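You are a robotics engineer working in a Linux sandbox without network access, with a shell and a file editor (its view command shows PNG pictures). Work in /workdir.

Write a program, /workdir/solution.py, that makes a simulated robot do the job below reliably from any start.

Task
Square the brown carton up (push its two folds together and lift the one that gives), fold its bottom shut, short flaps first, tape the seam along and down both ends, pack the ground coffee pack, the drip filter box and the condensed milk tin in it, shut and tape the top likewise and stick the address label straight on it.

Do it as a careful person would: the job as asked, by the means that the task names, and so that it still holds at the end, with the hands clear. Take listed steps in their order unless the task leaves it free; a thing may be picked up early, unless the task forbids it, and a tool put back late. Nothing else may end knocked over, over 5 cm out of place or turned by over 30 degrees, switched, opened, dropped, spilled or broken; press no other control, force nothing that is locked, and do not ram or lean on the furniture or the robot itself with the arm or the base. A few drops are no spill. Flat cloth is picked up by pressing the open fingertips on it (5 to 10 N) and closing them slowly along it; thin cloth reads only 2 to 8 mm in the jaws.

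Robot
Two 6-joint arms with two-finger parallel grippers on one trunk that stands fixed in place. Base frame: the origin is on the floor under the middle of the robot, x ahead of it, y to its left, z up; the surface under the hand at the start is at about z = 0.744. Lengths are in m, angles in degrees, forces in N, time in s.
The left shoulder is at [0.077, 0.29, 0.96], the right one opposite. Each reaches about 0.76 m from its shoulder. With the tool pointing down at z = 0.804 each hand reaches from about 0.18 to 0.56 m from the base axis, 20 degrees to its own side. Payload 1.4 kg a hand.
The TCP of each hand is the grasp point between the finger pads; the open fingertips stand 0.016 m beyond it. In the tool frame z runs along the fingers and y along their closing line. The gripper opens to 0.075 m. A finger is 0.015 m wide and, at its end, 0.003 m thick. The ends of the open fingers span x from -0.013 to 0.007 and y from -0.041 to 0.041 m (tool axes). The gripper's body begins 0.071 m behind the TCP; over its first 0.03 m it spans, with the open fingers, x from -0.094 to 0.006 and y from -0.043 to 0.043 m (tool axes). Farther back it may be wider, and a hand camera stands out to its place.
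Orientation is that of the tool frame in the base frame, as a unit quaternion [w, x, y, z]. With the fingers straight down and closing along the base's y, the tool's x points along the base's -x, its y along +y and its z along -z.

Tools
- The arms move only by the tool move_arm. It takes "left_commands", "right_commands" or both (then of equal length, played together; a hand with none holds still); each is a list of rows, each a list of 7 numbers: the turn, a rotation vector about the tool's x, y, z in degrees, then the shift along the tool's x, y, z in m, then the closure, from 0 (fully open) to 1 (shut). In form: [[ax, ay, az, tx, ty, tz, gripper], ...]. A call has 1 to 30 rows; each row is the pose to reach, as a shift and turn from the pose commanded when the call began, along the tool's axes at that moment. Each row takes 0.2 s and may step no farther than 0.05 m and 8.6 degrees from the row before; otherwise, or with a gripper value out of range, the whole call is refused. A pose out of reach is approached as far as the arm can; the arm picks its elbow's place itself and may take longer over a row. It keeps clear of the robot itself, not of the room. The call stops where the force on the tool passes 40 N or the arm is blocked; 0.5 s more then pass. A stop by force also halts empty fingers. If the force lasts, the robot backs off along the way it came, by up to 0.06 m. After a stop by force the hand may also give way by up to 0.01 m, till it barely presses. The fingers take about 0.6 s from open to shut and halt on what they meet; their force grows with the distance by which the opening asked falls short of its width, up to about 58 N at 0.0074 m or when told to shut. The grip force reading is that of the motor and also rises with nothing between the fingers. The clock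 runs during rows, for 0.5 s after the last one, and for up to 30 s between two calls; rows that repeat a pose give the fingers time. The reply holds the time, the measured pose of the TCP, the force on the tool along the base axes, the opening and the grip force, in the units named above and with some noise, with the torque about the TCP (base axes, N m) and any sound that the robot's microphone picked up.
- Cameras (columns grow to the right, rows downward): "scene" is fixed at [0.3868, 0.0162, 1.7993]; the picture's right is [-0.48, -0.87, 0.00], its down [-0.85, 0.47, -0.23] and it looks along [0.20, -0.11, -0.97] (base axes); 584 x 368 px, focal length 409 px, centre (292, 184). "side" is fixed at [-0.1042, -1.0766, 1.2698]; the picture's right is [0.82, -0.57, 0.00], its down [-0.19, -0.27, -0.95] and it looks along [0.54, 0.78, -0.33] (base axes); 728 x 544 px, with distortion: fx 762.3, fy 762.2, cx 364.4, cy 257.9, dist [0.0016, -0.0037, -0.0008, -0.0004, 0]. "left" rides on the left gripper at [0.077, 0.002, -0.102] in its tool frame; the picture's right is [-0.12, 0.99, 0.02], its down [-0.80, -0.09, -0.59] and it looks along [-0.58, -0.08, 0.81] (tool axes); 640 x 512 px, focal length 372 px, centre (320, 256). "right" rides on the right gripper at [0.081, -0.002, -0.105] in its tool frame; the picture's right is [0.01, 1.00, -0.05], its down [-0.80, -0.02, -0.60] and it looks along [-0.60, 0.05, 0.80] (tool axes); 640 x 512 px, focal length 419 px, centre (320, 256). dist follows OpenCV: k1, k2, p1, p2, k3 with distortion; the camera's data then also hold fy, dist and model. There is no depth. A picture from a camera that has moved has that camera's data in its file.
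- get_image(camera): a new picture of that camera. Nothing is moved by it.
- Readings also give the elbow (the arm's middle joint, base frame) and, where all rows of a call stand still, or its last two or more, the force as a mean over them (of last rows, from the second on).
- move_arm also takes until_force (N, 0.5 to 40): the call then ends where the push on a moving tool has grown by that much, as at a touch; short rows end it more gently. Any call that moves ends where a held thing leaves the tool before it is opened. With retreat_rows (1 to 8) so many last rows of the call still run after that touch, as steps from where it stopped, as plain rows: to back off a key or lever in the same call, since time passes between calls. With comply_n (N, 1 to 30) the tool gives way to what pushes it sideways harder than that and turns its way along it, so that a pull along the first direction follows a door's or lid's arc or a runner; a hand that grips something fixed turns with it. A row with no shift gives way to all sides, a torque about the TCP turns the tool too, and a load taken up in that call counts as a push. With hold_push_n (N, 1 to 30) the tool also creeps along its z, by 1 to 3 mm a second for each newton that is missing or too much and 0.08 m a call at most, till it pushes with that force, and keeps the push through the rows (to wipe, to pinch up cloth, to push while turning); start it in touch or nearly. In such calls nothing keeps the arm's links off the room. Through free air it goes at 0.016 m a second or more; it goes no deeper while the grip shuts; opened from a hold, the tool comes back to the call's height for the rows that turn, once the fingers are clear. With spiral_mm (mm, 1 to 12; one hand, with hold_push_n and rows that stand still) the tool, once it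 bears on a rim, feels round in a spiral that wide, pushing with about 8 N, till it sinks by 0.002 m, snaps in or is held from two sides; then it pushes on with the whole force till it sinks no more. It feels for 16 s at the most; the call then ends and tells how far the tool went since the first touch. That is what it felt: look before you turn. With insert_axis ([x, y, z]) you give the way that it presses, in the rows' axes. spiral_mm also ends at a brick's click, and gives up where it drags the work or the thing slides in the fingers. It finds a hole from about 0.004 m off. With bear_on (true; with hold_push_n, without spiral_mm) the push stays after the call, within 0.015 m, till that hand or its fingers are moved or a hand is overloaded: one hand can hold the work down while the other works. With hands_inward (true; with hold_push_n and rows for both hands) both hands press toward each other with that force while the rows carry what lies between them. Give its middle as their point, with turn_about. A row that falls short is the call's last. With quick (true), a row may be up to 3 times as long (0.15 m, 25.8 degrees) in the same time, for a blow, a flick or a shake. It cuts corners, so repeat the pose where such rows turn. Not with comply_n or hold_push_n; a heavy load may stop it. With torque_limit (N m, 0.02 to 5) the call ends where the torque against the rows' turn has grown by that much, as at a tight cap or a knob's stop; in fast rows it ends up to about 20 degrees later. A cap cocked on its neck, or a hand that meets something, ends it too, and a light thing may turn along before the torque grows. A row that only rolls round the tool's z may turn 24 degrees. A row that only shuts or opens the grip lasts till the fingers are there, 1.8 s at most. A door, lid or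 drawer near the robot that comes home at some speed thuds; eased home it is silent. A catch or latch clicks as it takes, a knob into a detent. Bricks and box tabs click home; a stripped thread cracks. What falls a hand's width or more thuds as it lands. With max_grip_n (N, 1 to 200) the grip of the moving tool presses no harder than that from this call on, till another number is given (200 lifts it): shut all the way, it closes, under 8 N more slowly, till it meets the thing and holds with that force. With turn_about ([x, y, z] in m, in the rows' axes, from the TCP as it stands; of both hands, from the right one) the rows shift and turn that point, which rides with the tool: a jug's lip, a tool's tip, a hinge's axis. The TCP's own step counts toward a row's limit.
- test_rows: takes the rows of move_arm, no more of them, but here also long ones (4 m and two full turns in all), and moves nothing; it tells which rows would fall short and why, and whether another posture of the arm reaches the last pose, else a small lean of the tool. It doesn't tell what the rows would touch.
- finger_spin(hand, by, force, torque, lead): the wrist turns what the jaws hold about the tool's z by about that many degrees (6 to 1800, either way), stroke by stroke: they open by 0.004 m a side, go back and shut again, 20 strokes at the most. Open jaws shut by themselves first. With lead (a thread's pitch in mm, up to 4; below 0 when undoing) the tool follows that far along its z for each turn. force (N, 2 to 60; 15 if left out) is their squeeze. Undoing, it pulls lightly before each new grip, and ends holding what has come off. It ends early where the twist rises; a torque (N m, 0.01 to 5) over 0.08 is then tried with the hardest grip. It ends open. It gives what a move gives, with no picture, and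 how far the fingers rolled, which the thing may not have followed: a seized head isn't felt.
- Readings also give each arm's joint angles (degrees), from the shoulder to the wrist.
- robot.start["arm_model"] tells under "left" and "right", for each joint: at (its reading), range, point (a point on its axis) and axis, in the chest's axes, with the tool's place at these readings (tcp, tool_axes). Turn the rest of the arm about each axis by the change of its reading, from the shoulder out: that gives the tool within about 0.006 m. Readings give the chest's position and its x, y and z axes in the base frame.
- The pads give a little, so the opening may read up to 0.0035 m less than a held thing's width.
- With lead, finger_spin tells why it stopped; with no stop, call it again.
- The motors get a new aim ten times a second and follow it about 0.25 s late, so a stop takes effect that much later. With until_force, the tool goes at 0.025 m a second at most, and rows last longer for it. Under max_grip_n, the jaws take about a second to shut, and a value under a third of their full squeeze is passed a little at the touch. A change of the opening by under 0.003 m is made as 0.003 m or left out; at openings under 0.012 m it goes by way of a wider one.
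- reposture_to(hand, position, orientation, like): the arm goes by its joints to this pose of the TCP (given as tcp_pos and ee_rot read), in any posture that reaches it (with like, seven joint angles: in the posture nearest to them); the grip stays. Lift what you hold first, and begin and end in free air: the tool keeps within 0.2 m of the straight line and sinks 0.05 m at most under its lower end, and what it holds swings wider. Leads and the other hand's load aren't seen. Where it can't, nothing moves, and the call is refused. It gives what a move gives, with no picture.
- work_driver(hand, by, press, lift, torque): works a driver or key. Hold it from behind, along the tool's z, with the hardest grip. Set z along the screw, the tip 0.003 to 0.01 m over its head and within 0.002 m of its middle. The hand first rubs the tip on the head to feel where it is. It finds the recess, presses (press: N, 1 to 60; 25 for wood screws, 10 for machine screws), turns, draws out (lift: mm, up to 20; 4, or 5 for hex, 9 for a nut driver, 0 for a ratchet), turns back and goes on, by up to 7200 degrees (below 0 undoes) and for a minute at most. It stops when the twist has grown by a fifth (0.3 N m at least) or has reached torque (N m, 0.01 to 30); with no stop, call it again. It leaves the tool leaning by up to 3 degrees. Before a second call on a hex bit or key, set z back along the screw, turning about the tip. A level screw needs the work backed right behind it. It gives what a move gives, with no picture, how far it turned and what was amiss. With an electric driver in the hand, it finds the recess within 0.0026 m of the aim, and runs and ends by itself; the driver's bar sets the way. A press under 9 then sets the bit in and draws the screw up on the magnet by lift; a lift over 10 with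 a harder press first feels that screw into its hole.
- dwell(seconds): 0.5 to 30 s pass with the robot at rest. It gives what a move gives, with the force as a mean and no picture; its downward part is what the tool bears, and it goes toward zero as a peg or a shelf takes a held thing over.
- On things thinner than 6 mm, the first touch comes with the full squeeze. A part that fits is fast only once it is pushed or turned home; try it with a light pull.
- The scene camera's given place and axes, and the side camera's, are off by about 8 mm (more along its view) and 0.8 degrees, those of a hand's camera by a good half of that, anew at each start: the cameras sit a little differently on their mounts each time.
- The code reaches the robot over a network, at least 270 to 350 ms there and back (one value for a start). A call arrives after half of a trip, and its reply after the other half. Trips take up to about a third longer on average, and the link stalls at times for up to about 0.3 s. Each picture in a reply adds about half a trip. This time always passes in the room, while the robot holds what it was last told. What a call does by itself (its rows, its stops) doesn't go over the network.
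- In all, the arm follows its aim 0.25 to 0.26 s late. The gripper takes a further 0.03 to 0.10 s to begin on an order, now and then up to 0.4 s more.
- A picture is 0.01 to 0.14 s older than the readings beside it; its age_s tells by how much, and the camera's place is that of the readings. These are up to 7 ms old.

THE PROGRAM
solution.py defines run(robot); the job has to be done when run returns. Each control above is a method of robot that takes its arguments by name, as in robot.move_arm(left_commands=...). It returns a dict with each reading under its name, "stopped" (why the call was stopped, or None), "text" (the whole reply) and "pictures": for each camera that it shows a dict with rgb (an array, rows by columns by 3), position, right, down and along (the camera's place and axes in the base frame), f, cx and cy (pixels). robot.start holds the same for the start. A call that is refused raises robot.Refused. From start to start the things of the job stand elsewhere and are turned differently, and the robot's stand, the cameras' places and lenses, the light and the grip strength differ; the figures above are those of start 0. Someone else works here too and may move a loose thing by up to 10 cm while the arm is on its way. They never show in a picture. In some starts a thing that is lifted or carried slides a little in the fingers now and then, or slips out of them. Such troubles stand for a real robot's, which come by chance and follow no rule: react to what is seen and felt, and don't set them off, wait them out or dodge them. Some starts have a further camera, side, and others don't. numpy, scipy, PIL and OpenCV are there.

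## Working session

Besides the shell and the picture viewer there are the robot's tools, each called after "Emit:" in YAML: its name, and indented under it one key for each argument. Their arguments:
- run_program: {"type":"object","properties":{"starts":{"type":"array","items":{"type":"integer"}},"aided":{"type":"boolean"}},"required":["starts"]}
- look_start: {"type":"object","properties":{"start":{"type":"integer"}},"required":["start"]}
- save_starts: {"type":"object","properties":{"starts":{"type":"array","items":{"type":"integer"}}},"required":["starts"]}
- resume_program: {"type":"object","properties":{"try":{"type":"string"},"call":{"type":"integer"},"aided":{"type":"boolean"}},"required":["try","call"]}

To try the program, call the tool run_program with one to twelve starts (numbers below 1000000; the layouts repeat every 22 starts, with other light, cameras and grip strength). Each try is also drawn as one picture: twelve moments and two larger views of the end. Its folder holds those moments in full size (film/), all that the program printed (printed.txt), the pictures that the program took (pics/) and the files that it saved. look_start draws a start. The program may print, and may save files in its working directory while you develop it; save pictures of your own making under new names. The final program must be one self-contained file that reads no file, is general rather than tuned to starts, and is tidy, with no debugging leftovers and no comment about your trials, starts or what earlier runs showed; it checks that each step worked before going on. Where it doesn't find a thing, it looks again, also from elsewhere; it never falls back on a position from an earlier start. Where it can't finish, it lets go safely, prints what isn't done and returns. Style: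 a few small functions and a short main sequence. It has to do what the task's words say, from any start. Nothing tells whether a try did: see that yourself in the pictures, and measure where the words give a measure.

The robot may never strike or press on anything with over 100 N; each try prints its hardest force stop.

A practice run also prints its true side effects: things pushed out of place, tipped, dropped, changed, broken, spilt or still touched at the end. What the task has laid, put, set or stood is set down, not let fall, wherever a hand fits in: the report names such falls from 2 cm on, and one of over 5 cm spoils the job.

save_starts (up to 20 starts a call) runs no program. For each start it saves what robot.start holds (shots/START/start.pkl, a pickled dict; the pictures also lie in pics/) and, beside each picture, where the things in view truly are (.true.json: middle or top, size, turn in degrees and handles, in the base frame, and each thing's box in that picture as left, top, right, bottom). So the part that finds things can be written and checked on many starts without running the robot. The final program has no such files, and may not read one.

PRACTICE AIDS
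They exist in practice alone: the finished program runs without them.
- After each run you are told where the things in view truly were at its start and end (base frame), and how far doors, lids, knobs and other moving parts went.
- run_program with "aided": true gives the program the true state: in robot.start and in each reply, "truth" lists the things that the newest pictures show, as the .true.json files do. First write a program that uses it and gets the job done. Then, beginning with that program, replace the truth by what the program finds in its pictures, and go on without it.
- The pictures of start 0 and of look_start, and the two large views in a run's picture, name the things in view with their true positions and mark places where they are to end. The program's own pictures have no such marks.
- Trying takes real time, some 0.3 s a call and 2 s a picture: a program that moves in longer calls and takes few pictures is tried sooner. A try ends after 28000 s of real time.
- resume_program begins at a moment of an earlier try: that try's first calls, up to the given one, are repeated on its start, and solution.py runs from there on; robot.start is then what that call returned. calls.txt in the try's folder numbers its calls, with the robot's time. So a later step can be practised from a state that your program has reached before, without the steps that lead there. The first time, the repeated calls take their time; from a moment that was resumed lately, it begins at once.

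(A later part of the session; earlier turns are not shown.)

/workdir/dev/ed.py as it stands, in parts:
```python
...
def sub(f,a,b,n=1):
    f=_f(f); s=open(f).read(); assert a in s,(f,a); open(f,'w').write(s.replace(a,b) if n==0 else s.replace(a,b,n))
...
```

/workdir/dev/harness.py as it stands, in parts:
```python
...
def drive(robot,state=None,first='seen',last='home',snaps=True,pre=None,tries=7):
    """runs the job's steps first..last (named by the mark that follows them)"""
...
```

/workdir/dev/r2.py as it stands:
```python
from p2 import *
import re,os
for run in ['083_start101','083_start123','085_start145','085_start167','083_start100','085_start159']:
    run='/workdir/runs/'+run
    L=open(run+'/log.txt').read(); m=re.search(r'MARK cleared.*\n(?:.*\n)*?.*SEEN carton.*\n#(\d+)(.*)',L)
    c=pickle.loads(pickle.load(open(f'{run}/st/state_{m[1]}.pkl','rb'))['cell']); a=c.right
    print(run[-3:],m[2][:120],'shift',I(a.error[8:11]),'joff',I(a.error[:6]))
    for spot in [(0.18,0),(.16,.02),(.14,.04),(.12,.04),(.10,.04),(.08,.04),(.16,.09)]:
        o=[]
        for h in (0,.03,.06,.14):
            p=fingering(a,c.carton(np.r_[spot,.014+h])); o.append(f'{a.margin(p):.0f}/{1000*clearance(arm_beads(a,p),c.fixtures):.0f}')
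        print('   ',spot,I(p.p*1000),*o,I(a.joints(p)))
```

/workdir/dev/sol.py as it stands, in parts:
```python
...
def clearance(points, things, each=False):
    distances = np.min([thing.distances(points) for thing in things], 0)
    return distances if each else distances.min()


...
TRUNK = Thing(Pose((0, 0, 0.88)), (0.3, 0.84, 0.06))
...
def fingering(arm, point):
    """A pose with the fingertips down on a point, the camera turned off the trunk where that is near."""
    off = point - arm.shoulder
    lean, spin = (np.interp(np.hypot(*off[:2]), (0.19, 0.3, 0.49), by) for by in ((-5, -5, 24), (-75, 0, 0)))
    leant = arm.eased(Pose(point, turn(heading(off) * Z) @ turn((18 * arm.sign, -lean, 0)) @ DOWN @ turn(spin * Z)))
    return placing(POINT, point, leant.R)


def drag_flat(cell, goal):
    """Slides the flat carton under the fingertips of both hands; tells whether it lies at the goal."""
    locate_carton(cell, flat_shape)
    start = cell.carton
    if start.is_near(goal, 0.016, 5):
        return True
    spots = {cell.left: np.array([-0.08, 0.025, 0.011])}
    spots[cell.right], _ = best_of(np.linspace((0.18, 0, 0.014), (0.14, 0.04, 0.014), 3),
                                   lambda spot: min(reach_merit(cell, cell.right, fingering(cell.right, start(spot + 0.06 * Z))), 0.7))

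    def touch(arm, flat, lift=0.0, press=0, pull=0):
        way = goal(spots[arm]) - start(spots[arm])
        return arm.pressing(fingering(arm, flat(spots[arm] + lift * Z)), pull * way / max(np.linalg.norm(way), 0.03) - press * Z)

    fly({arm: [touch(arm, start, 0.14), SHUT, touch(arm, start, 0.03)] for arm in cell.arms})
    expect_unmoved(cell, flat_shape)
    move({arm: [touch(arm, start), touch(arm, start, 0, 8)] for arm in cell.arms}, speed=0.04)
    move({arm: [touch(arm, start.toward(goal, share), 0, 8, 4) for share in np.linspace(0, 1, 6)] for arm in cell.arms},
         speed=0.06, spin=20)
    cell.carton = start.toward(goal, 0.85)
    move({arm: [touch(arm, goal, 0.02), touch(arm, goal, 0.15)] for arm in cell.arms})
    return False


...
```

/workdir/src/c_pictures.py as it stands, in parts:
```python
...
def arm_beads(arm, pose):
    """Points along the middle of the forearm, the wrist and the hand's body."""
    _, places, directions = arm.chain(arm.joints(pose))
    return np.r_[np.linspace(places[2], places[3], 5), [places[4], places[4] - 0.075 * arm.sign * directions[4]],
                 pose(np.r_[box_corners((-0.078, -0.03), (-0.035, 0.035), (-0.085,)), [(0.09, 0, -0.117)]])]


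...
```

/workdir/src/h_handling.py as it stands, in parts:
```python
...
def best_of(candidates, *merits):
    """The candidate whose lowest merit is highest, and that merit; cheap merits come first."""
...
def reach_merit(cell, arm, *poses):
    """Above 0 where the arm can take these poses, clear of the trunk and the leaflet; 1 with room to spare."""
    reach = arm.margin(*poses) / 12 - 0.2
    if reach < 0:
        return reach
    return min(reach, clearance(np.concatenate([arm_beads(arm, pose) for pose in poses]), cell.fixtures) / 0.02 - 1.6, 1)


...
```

```bash
cd /workdir/dev && OMP_NUM_THREADS=1 python3 r2.py
```

```text
101  l 336,-117,792 d=-3,3,1/1 F=-1,2,1 g=0 | r 226,-351,797 d=-5,2,1/1 F=0,0,1 g=0 shift -2,3,3 joff 0,0,0,0,1,3
    (0.18, 0) 203,-361,906 23/39 25/39 28/41 21/95 -26,-16,135,68,73,-82
    (0.16, 0.02) 231,-352,906 28/57 30/57 33/57 22/100 -20,-11,131,67,73,-81
    (0.14, 0.04) 257,-343,906 35/69 37/69 39/69 23/109 -15,-4,125,66,73,-73
    (0.12, 0.04) 267,-325,906 37/77 39/77 41/77 23/115 -10,-2,123,65,73,-69
    (0.1, 0.04) 276,-306,906 39/87 41/87 43/87 24/123 -5,1,121,65,73,-64
    (0.08, 0.04) 284,-288,906 43/96 44/96 43/97 24/132 -1,4,118,65,73,-58
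    (0.16, 0.09) 292,-381,906 51/61 48/61 41/63 23/114 -24,10,112,65,73,-44
123  l 334,-122,792 d=-4,4,0/1 F=0,1,2 g=0 | r 225,-355,800 d=-6,3,3/1 F=0,0,0 g=0 shift -3,-2,3 joff 0,0,0,0,1,2
    (0.18, 0) 203,-368,907 23/40 25/40 28/42 21/98 -28,-15,134,68,73,-82
    (0.16, 0.02) 231,-358,907 28/59 30/59 33/59 23/101 -22,-10,130,67,73,-81
    (0.14, 0.04) 258,-349,907 35/67 37/67 39/68 24/109 -17,-3,124,66,73,-72
    (0.12, 0.04) 267,-331,907 37/74 39/74 41/74 24/114 -11,-2,123,65,73,-68
    (0.1, 0.04) 276,-312,907 39/84 41/84 44/84 24/122 -7,1,121,65,73,-63
    (0.08, 0.04) 284,-294,907 43/93 44/93 43/94 24/130 -2,4,118,65,73,-58
    (0.16, 0.09) 293,-386,907 51/60 48/60 42/63 24/115 -25,11,111,66,73,-42
145  l 342,-125,791 d=-5,4,-1/1 F=0,0,2 g=0 | r 213,-370,825 d=-1,2,28/1 F=0,0,1 g=0 right OOR: row 20 (row 20: the arm woul shift 7,-7,4 joff 1,0,0,0,1,3
    (0.18, 0) 213,-372,907 23/50 25/50 28/52 21/100 -28,-13,132,68,73,-81
    (0.16, 0.02) 241,-362,907 28/67 30/67 33/67 23/107 -22,-8,128,66,73,-81
    (0.14, 0.04) 267,-352,907 36/66 38/66 41/66 24/110 -17,0,121,65,73,-65
    (0.12, 0.04) 276,-334,907 38/73 40/73 42/73 24/115 -12,2,120,65,73,-61
    (0.1, 0.04) 285,-316,907 41/83 42/83 44/84 24/123 -8,4,118,65,73,-57
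    (0.08, 0.04) 294,-298,907 44/93 45/93 43/94 24/132 -3,7,115,65,73,-52
    (0.16, 0.09) 303,-390,907 52/64 48/64 41/68 23/121 -26,14,107,66,73,-35
167  l 346,-126,791 d=-4,2,-1/1 F=1,1,2 g=0 | r 215,-371,820 d=-1,0,24/1 F=0,1,1 g=0 right OOR: row 20 (row 20: the arm woul shift 7,-4,3 joff 0,0,0,0,1,3
    (0.18, 0) 215,-370,907 23/52 25/52 29/53 21/100 -27,-12,132,67,73,-81
    (0.16, 0.02) 242,-361,907 28/67 31/67 34/67 23/106 -21,-7,128,66,73,-80
    (0.14, 0.04) 269,-351,907 37/66 38/66 41/66 24/110 -17,1,121,65,73,-64
    (0.12, 0.04) 278,-333,907 38/73 40/73 43/74 24/116 -12,2,119,65,73,-60
    (0.1, 0.04) 287,-315,907 41/84 43/84 43/85 24/124 -8,5,117,65,73,-56
    (0.08, 0.04) 296,-297,907 44/94 46/94 43/95 24/133 -3,7,115,65,73,-50
    (0.16, 0.09) 304,-389,907 52/66 48/66 41/69 23/122 -26,14,107,66,73,-35
100  l 539,-95,790 d=-4,1,2/1 F=-8,6,0 g=0 | r 360,-299,798 d=-5,1,2/1 F=0,0,1 g=1 shift 10,-2,2 joff 0,0,0,-1,-1,0
    (0.18, 0) 365,-300,906 49/105 43/119 37/132 21/169 -8,25,94,68,73,-10
    (0.16, 0.02) 392,-296,906 51/95 46/108 40/122 24/158 -7,26,91,65,72,-9
    (0.14, 0.04) 419,-293,906 54/84 49/98 43/111 27/148 -6,28,88,62,72,-8
    (0.12, 0.04) 431,-278,905 55/88 50/101 44/115 28/151 -4,29,86,61,71,-7
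    (0.1, 0.04) 443,-262,905 57/91 52/105 46/119 30/155 -2,30,85,59,71,-7
    (0.08, 0.04) 455,-247,905 59/95 53/109 48/122 32/158 0,31,83,57,71,-6
    (0.16, 0.09) 444,-339,905 57/47 52/61 46/74 30/111 -13,30,85,59,71,-7
159  l 474,-183,794 d=-4,0,1/1 F=-7,6,0 g=0 | r 340,-421,804 d=-3,1,1/1 F=0,-1,2 g=0 shift 7,8,-1 joff 1,0,1,1,2,0
    (0.18, 0) 343,-422,913 47/78 42/91 36/105 20/141 -31,24,93,69,73,-10
    (0.16, 0.02) 369,-413,913 49/72 44/86 38/99 22/136 -28,26,90,67,72,-9
    (0.14, 0.04) 395,-404,912 52/66 46/79 41/93 24/129 -25,27,87,65,72,-8
    (0.12, 0.04) 404,-386,912 52/71 47/85 41/99 25/135 -22,27,87,64,72,-8
    (0.1, 0.04) 413,-368,912 53/77 47/91 42/105 26/141 -18,28,86,64,72,-8
    (0.08, 0.04) 422,-350,912 53/84 48/97 42/111 26/147 -15,28,86,63,71,-8
    (0.16, 0.09) 430,-442,912 57/33 51/47 46/60 30/97 -28,30,82,59,71,-7
```

```bash
cd /workdir/dev && python3 - <<'E'
from ed import *
sub('i','''    spots = {cell.left: np.array([-0.08, 0.025, 0.011])}
    spots[cell.right], _ = best_of(np.linspace((0.18, 0, 0.014), (0.14, 0.04, 0.014), 3),
                                   lambda spot: min(reach_merit(cell, cell.right, fingering(cell.right, start(spot + 0.06 * Z))), 0.7))
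''','''
    def merit(spot):
        pose = fingering(cell.right, start(spot + 0.06 * Z))
        return min(reach_merit(cell, cell.right, pose), clearance(arm_beads(cell.right, pose), [TRUNK]) / 0.09, 0.7)

    spots = {cell.left: np.array([-0.08, 0.025, 0.011]), cell.right: best_of(np.linspace((0.18, 0, 0.014), (0.14, 0.04, 0.014), 3), merit)[0]}
''')
E
cd /workdir && dev/b.sh x <<'E'
def run(robot): drive(robot, snaps=False, tries=4)
E
cat src/m_label.py src/l_pack.py src/j_fold.py
```

```text
# ---------------------------------------------------------------- labelling

LABEL_PLACE = level(0, 0.03, 0.002, -90)


def laying(box, way, angle, up=0.0):
    """The left hand as it holds the label, raised by an angle, with its far end over its place."""
    return box @ LABEL_PLACE @ placing(POINT, [0, 0.057, up] - 0.099 * turn(-angle * X) @ Y, turn(-27 * X) @ axes(Y, way * X))


def peel_label(cell):
    """Pinches the label's free end and draws it off the feeder; returns which way round the hand is."""
    left, label = cell.left, find_label(cell)
    grips = [(label @ Pose((0, -0.056, 0), turn(-tilt * X) @ axes(Y, way * X)), way) for tilt in (25, 30, 35, 40) for way in (-1, 1)]
    others = cell.obstacles("feeder")
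    (grip, way), merit = best_of(grips, lambda pair: min(grip_merit(cell, left, pair[0], others), 0.6, reach_merit(
        cell, left, laying(cell.carton, pair[1], 35, 0.04), laying(cell.carton, pair[1], 4))))
    NOTE("label grip", way, merit)
    left.fly(left.eased(grip @ Pose(-0.07 * Z) + 0.08 * Z), 0.5)
    shift = left.settle(grip @ Pose(-0.05 * Z))
    seen, _, quality = match([cell.look(left), cell.look()], label_shape, [[label]])
    CLOSE(label, seen, quality)
    expect(seen.distance(label)[0] < 0.02, "the label has been moved")
    left.go(grip + shift + 0.008 * Z, speed=0.04)
    with suppress(Stopped):  # by the feeder's lip under the upper finger
        left.go(0.7, 0.8, 0.9, SHUT, max_grip_n=200)
    left.jaws(SHUT)
    back = -0.03 * label.R[:, 1]
    left.go(left.aim + back + 0.01 * Z, left.aim + 2 * back + 0.07 * Z, speed=0.03)
    SNAP('v')
    lift(left, 0.08)
    return way


def dab(cell, x, y):
    """Presses the right fingertips on a point of the carton's top."""
    right = cell.right
    above, touching = map(right.eased, stroke(cell.carton, RIGHT_TILT, (x, 0.025), (x, 0.004), y=y))
    return [above, touching, right.pressing(touching, -5 * Z), touching, above]


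def stick_label(cell):
    """Lays the label on the carton and presses it on; tells whether it is seen to lie straight there."""
    (left, right), shape = cell.arms, carton_shape(SHORT, 90, 90)
    locate_carton(cell, shape)
    place = cell.carton @ LABEL_PLACE
    seen, _, quality = match([cell.look(), cell.look(right)], lambda: label_shape()[:1], [[place]])
    CLOSE(place, seen, quality)
    if quality > 0.3 and seen.distance(place)[0] < 0.06:
        if seen.distance(place)[1] > 8:
            print("The label does not lie straight.")
        return True
    way = peel_label(cell)
    with holding(left):
        find_carton(cell, shape)
    box = cell.carton
    left.fly(laying(box, way, 35, 0.04), speed=0.12)
    SNAP('w')
    left.go(*[laying(box, way, angle) for angle in (35, 25, 15, 8, 4)], speed=0.03)
    above, *press, lifted, _ = dab(cell, 0.04, 0.03)
    right.fly(above + 0.04 * Z, SHUT)
    right.go(*press, speed=0.04)
    SNAP('x')
    left.jaws(0.85)
    left.go(left.aim - 0.04 * box.R[:, 0], speed=0.03)
    cell.park(left)
    right.go(lifted, above, *[pose for x in (0.04, 0, -0.045) for y in (0.008, 0.052) for pose in dab(cell, x, y)], speed=0.06)
    lift(right, 0.08)
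    return False


# ---------------------------------------------------------------- packing

FLOOR = 0.0075


def stow(cell, name, grip):
    """Takes one of the goods with the right hand and sets it down in the carton."""
    arm, goods, thing = cell.right, GOODS[name], cell.things[name]
    tilt = turn(goods.lean) @ DOWN
    foot = thing.at(Pose(R=tilt) @ (thing.pose @ grip).inverse()).corners()[:, 2].min()

    def over(share, height):
        """Tool pose this high over the thing's place, and that share of the way to its wall."""
        place = (goods.place * (0.5 + share / 2), share * y, max(FLOOR - foot, goods.lowest) + height - SHORT)
        return arm.eased(cell.carton @ Pose(place, tilt))

    pick_goods(cell, arm, name, grip)
    y = np.sign(goods.lean[0]) * (0.058 - arm.gap / 2)
    lift(arm, 0.21)
    arm.fly(over(0.3, 0.2), speed=0.12)
    expect_unmoved(cell, carton_shape(SHORT))
    arm.go(over(0.3, 0.14), over(0.5, 0.09), over(1, 0.05), speed=0.08)
    arm.go(over(1, 0), speed=0.04)
    SNAP('s')
    expect(arm.gap > 0.03 and arm.pose.p[2] < arm.aim.p[2] + 0.018, f"the {name} did not reach the carton's floor")
    arm.origin = None
    del cell.things[name]
    arm.jaws(max(1 - (arm.gap + 0.012) / OPENING, OPEN))
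    arm.go(over(0.8, 0.045), speed=0.06)
    arm.go(over(0.3, 0.11), over(0.3, 0.18))


def pack(cell, name):
    """Brings one of the goods within the right hand's reach, or into the carton; tells whether it is in."""
    if name not in cell.things:
        return True
    locate_carton(cell, carton_shape(SHORT))
    thing = find_goods(cell, name)
    obstacles, grips = cell.obstacles(name), top_grips(thing, [(0, 0)])

    def best_grip(place):
        return best_of(grips, lambda grip: grip_merit(cell, cell.right, place @ grip, obstacles))

    grip, merit = best_grip(thing.pose)
    if merit > 0:
        stow(cell, name, grip)
    elif not shift_goods(cell, name, lambda place: best_grip(place)[1]):
        raise Failed(f"the {name} cannot be brought within reach")
    return name not in cell.things


# ---------------------------------------------------------------- folding the flaps
# The erected carton's frame lies in the middle of its upper opening: x to the right along the seam, y away.

HINGE = {"front": level(0, -0.075, 0, 0), "right": level(0.11, 0, -0.0035, 90),
         "back": level(0, 0.075, 0, 180), "left": level(-0.11, 0, -0.0035, -90)}
RIGHT_TILT = turn(24 * X) @ axes(-0.4 * X - Z, -Y)
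LEFT_TILT = axes((1.1, -0.55, -1), -Z) @ turn(-20 * Z)
PRESS_TILT = axes(0.8 * X - Z, -X)
PRESS = placing(POINT, np.array([-0.04, 0, 0.004]), PRESS_TILT)


def flap(name, angle):
    return HINGE[name] @ Pose(R=turn(-angle * X))


def stroke(box, R, *places, y=0.0, point=POINT):
    """Tool poses that lead the fingertips through places (x, z) of the carton."""
    return [box @ placing(point, np.array([x, y, z]), R) for x, z in places]


def roll(arm, box, name, start, end, down=3):
    """Tool poses that turn a long flap, held by its left end, between two angles and bear down lest the carton tilt."""
    way = 1 if name == "back" else -1
    hold = Pose((0.097 * way, 0, 0.057), axes((-way, 0, -0.33), -Z))
    return [arm.pressing(box @ flap(name, angle) @ hold, -down * (angle > start) * Z) for angle in np.linspace(start, end, 6)]


def crease(cell, arm, tilt, holder, *strokes):
    """Pushes a short flap in by strokes of (y, angles); near the held wall, the push hardly skews the carton."""
    box, hold = cell.carton, holder.aim

    def tip(angle, y, off=0.003, force=0):
        face = box @ flap(arm.side, angle)
        return arm.pressing(placing(POINT, face((arm.sign * y, -off, 0.06 - angle / 4400)), box.R @ tilt), force * face.R[:, 1])

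    for y, angles in strokes * 2:
        move({arm: [tip(angles[0], y, 0.025), *[tip(angle, y, force=6) for angle in angles]],
              holder: [hold, *[holder.pressing(hold, 4 * np.cos(np.radians(angle)) * arm.sign * box.R[:, 0]) for angle in angles]]},
             speed=0.06)
        SNAP('A')
        cell.carton = box + (holder.pose(POINT) - hold(POINT)) * [1, 1, 0]
        x, _, z = cell.carton.inverse()(arm.pose(POINT))
        if abs(x) < 0.085 and z < 0.015:
            return
        move({arm: [tip(angles[-1] / 2, y, 0.01), tip(10, y, 0.02)], holder: [hold]}, speed=0.09)
    raise Stopped(f"the {arm.side} short flap jams")


def fold_short_flaps(cell, box):
    """Slides the carton to `box`, creases both short flaps and leaves the right hand holding them down."""
    left, right = cell.arms
    steady = Pose((-0.07, -0.075, 0.055), axes(X - Z, -X))
    right.fly(*stroke(box, RIGHT_TILT, (0.145, 0.11), y=-0.04), SHUT)
    left.fly(cell.carton @ steady @ Pose(-0.08 * Z), OPEN)
    pinch(left, cell.carton @ steady, 200)
    left.go(box @ steady, speed=0.07, spin=15)
    cell.carton = box
    crease(cell, right, RIGHT_TILT, left, (-0.04, range(0, 37, 12)), (-0.005, range(10, 86, 15)))

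    steady = cell.carton @ Pose((0.03, -0.075, 0.055), axes(-0.12 * X - Z, -X))
    right.go(*stroke(box, RIGHT_TILT, (0.09, 0.11)))
    left.jaws(0.5)
    left.go(left.aim @ Pose(-0.07 * Z), SHUT, *stroke(box, LEFT_TILT, (-0.15, 0.1), y=-0.05))
    right.go(0.3, right.eased(steady + 0.05 * Z))
    pinch(right, steady, 200)
    crease(cell, left, LEFT_TILT, right, (-0.057, range(0, 85, 12)))

    right.jaws(OPEN)
    right.go(right.eased(steady + 0.055 * Z))
    above, *down = stroke(cell.carton, RIGHT_TILT, (-0.02, 0.11), (-0.047, 0.02), (-0.048, 0), y=-0.008, point=POINT + 0.04 * Y)
    right.go(above)
    right.go(*down, speed=0.08)
    SNAP('c')


def fold_back_flap(cell):
    """Rolls the back flap over the short ones, which the right hand leaves halfway."""
    (left, right), box = cell.arms, cell.carton
    first, *rest = roll(left, box, "back", 0, 42)
    left.go(*stroke(box, LEFT_TILT, (-0.15, 0.06), y=-0.05), 0.3, first @ Pose(-0.06 * Z))
    pinch(left, first, 200)
    left.go(*rest, speed=0.05)
    SNAP('d')
    right.go(right.aim @ Pose(-0.14 * Z), speed=0.1)
    cell.park(right)
    left.go(*roll(left, box, "back", 42, 82)[1:], speed=0.05)
    cell.slant["back"] = 36
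    SNAP('e')
    left.go(*roll(left, box, "back", 82, 42), speed=0.08)
    left.jaws(0.5)
    left.go(left.aim @ Pose(-0.06 * Z))


def fold_front_flap(cell, goal, depth):
    """Slides the carton to `goal` by its front flap, rolls that in and leaves the left hand holding it shut."""
    left, right = cell.arms
    first, slid = (roll(left, box, "front", cell.slant["front"], 82)[0] for box in (cell.carton, goal))
    left.fly(first @ Pose(-0.06 * Z) + 0.05 * Z, 0.3, first @ Pose(-0.06 * Z))
    pinch(left, first, 200)
    left.go(slid, speed=0.07, spin=15)
    cell.carton = goal
    with holding(left):
        locate_carton(cell, carton_shape(depth, **cell.slant))
    box = cell.carton
    left.go(*roll(left, box, "front", cell.slant["front"], 82), speed=0.05)
    cell.slant["front"] = 36
    SNAP('f')
    above, touching, pinned = map(right.eased, stroke(box, RIGHT_TILT, (0.05, 0.09), (0.05, 0.027), (0.05, 0.009), y=-0.028))
    right.fly(above, SHUT, touching)
    move({left: roll(left, box, "front", 80, 80)[:1], right: [pinned, right.pressing(pinned, -5 * Z)]}, speed=0.04)
    left.jaws(0.85)
    left.go(left.aim @ Pose(-0.048 * Z), left.aim @ Pose(-0.06 * Z) + 0.07 * Z, speed=0.06)
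    SNAP('g')
    press_shut(cell, 0.013)
    right.go(pinned, above)
    SNAP('h')


def press_shut(cell, aside=0.0):
    """Brings both long flaps down with the open left hand, which may come from a little aside."""
    left = cell.left
    way = [cell.carton @ placing(POINT, np.array(point), PRESS_TILT) for point in (
        (-0.13, aside, 0.095), (-0.04, aside, 0.08), (-0.04, aside, 0.05), (-0.04, 0, 0.035))]
    left.fly(way[0], OPEN, way[1])
    left.go(*way[2:], cell.carton @ PRESS, 0.3, speed=0.05)
    bear_down(cell)
    cell.slant = {"front": 65, "back": 65}


def bear_down(cell):
    cell.left.go(cell.left.pressing(cell.carton @ PRESS, -16 * Z), speed=0.05)


def shut(cell, end, depth):
    """Folds in the flaps that are not creased yet and leaves the left hand holding them all down."""
    if not cell.slant["back"]:
        locate_carton(cell, carton_shape(depth))
        fold_short_flaps(cell, cell.stations["fold " + end] + depth * Z)
        fold_back_flap(cell)
    shape, station = carton_shape(depth, **cell.slant), cell.stations["tape " + end]
    locate_carton(cell, shape)
    if cell.slant["front"] < 50:
        fold_front_flap(cell, station + depth * Z, depth)
        return
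    if not cell.carton.is_near(station + depth * Z, 0.03, 7):
        shove(cell, station, 0, depth - 0.04, shape)
        locate_carton(cell, shape)
    press_shut(cell)
```

```bash
cd /workdir && grep -n "TRUNK\]) / 0.09" src/i_erect.py dev/sol.py | head; tail -5 solution.py; ls runs | tail -3
```

```text
src/i_erect.py:102:        return min(reach_merit(cell, cell.right, pose), clearance(arm_beads(cell.right, pose), [TRUNK]) / 0.09, 0.7)
dev/sol.py:1351:        return min(reach_merit(cell, cell.right, pose), clearance(arm_beads(cell.right, pose), [TRUNK]) / 0.09, 0.7)
import sys; sys.path.insert(0,'/workdir/dev')
for m in ('sol','harness','exp','stub'): sys.modules.pop(m,None)
from sol import *
from harness import *
def run(robot): drive(robot, snaps=False, tries=4)
085_start150
085_start159
085_start167
```

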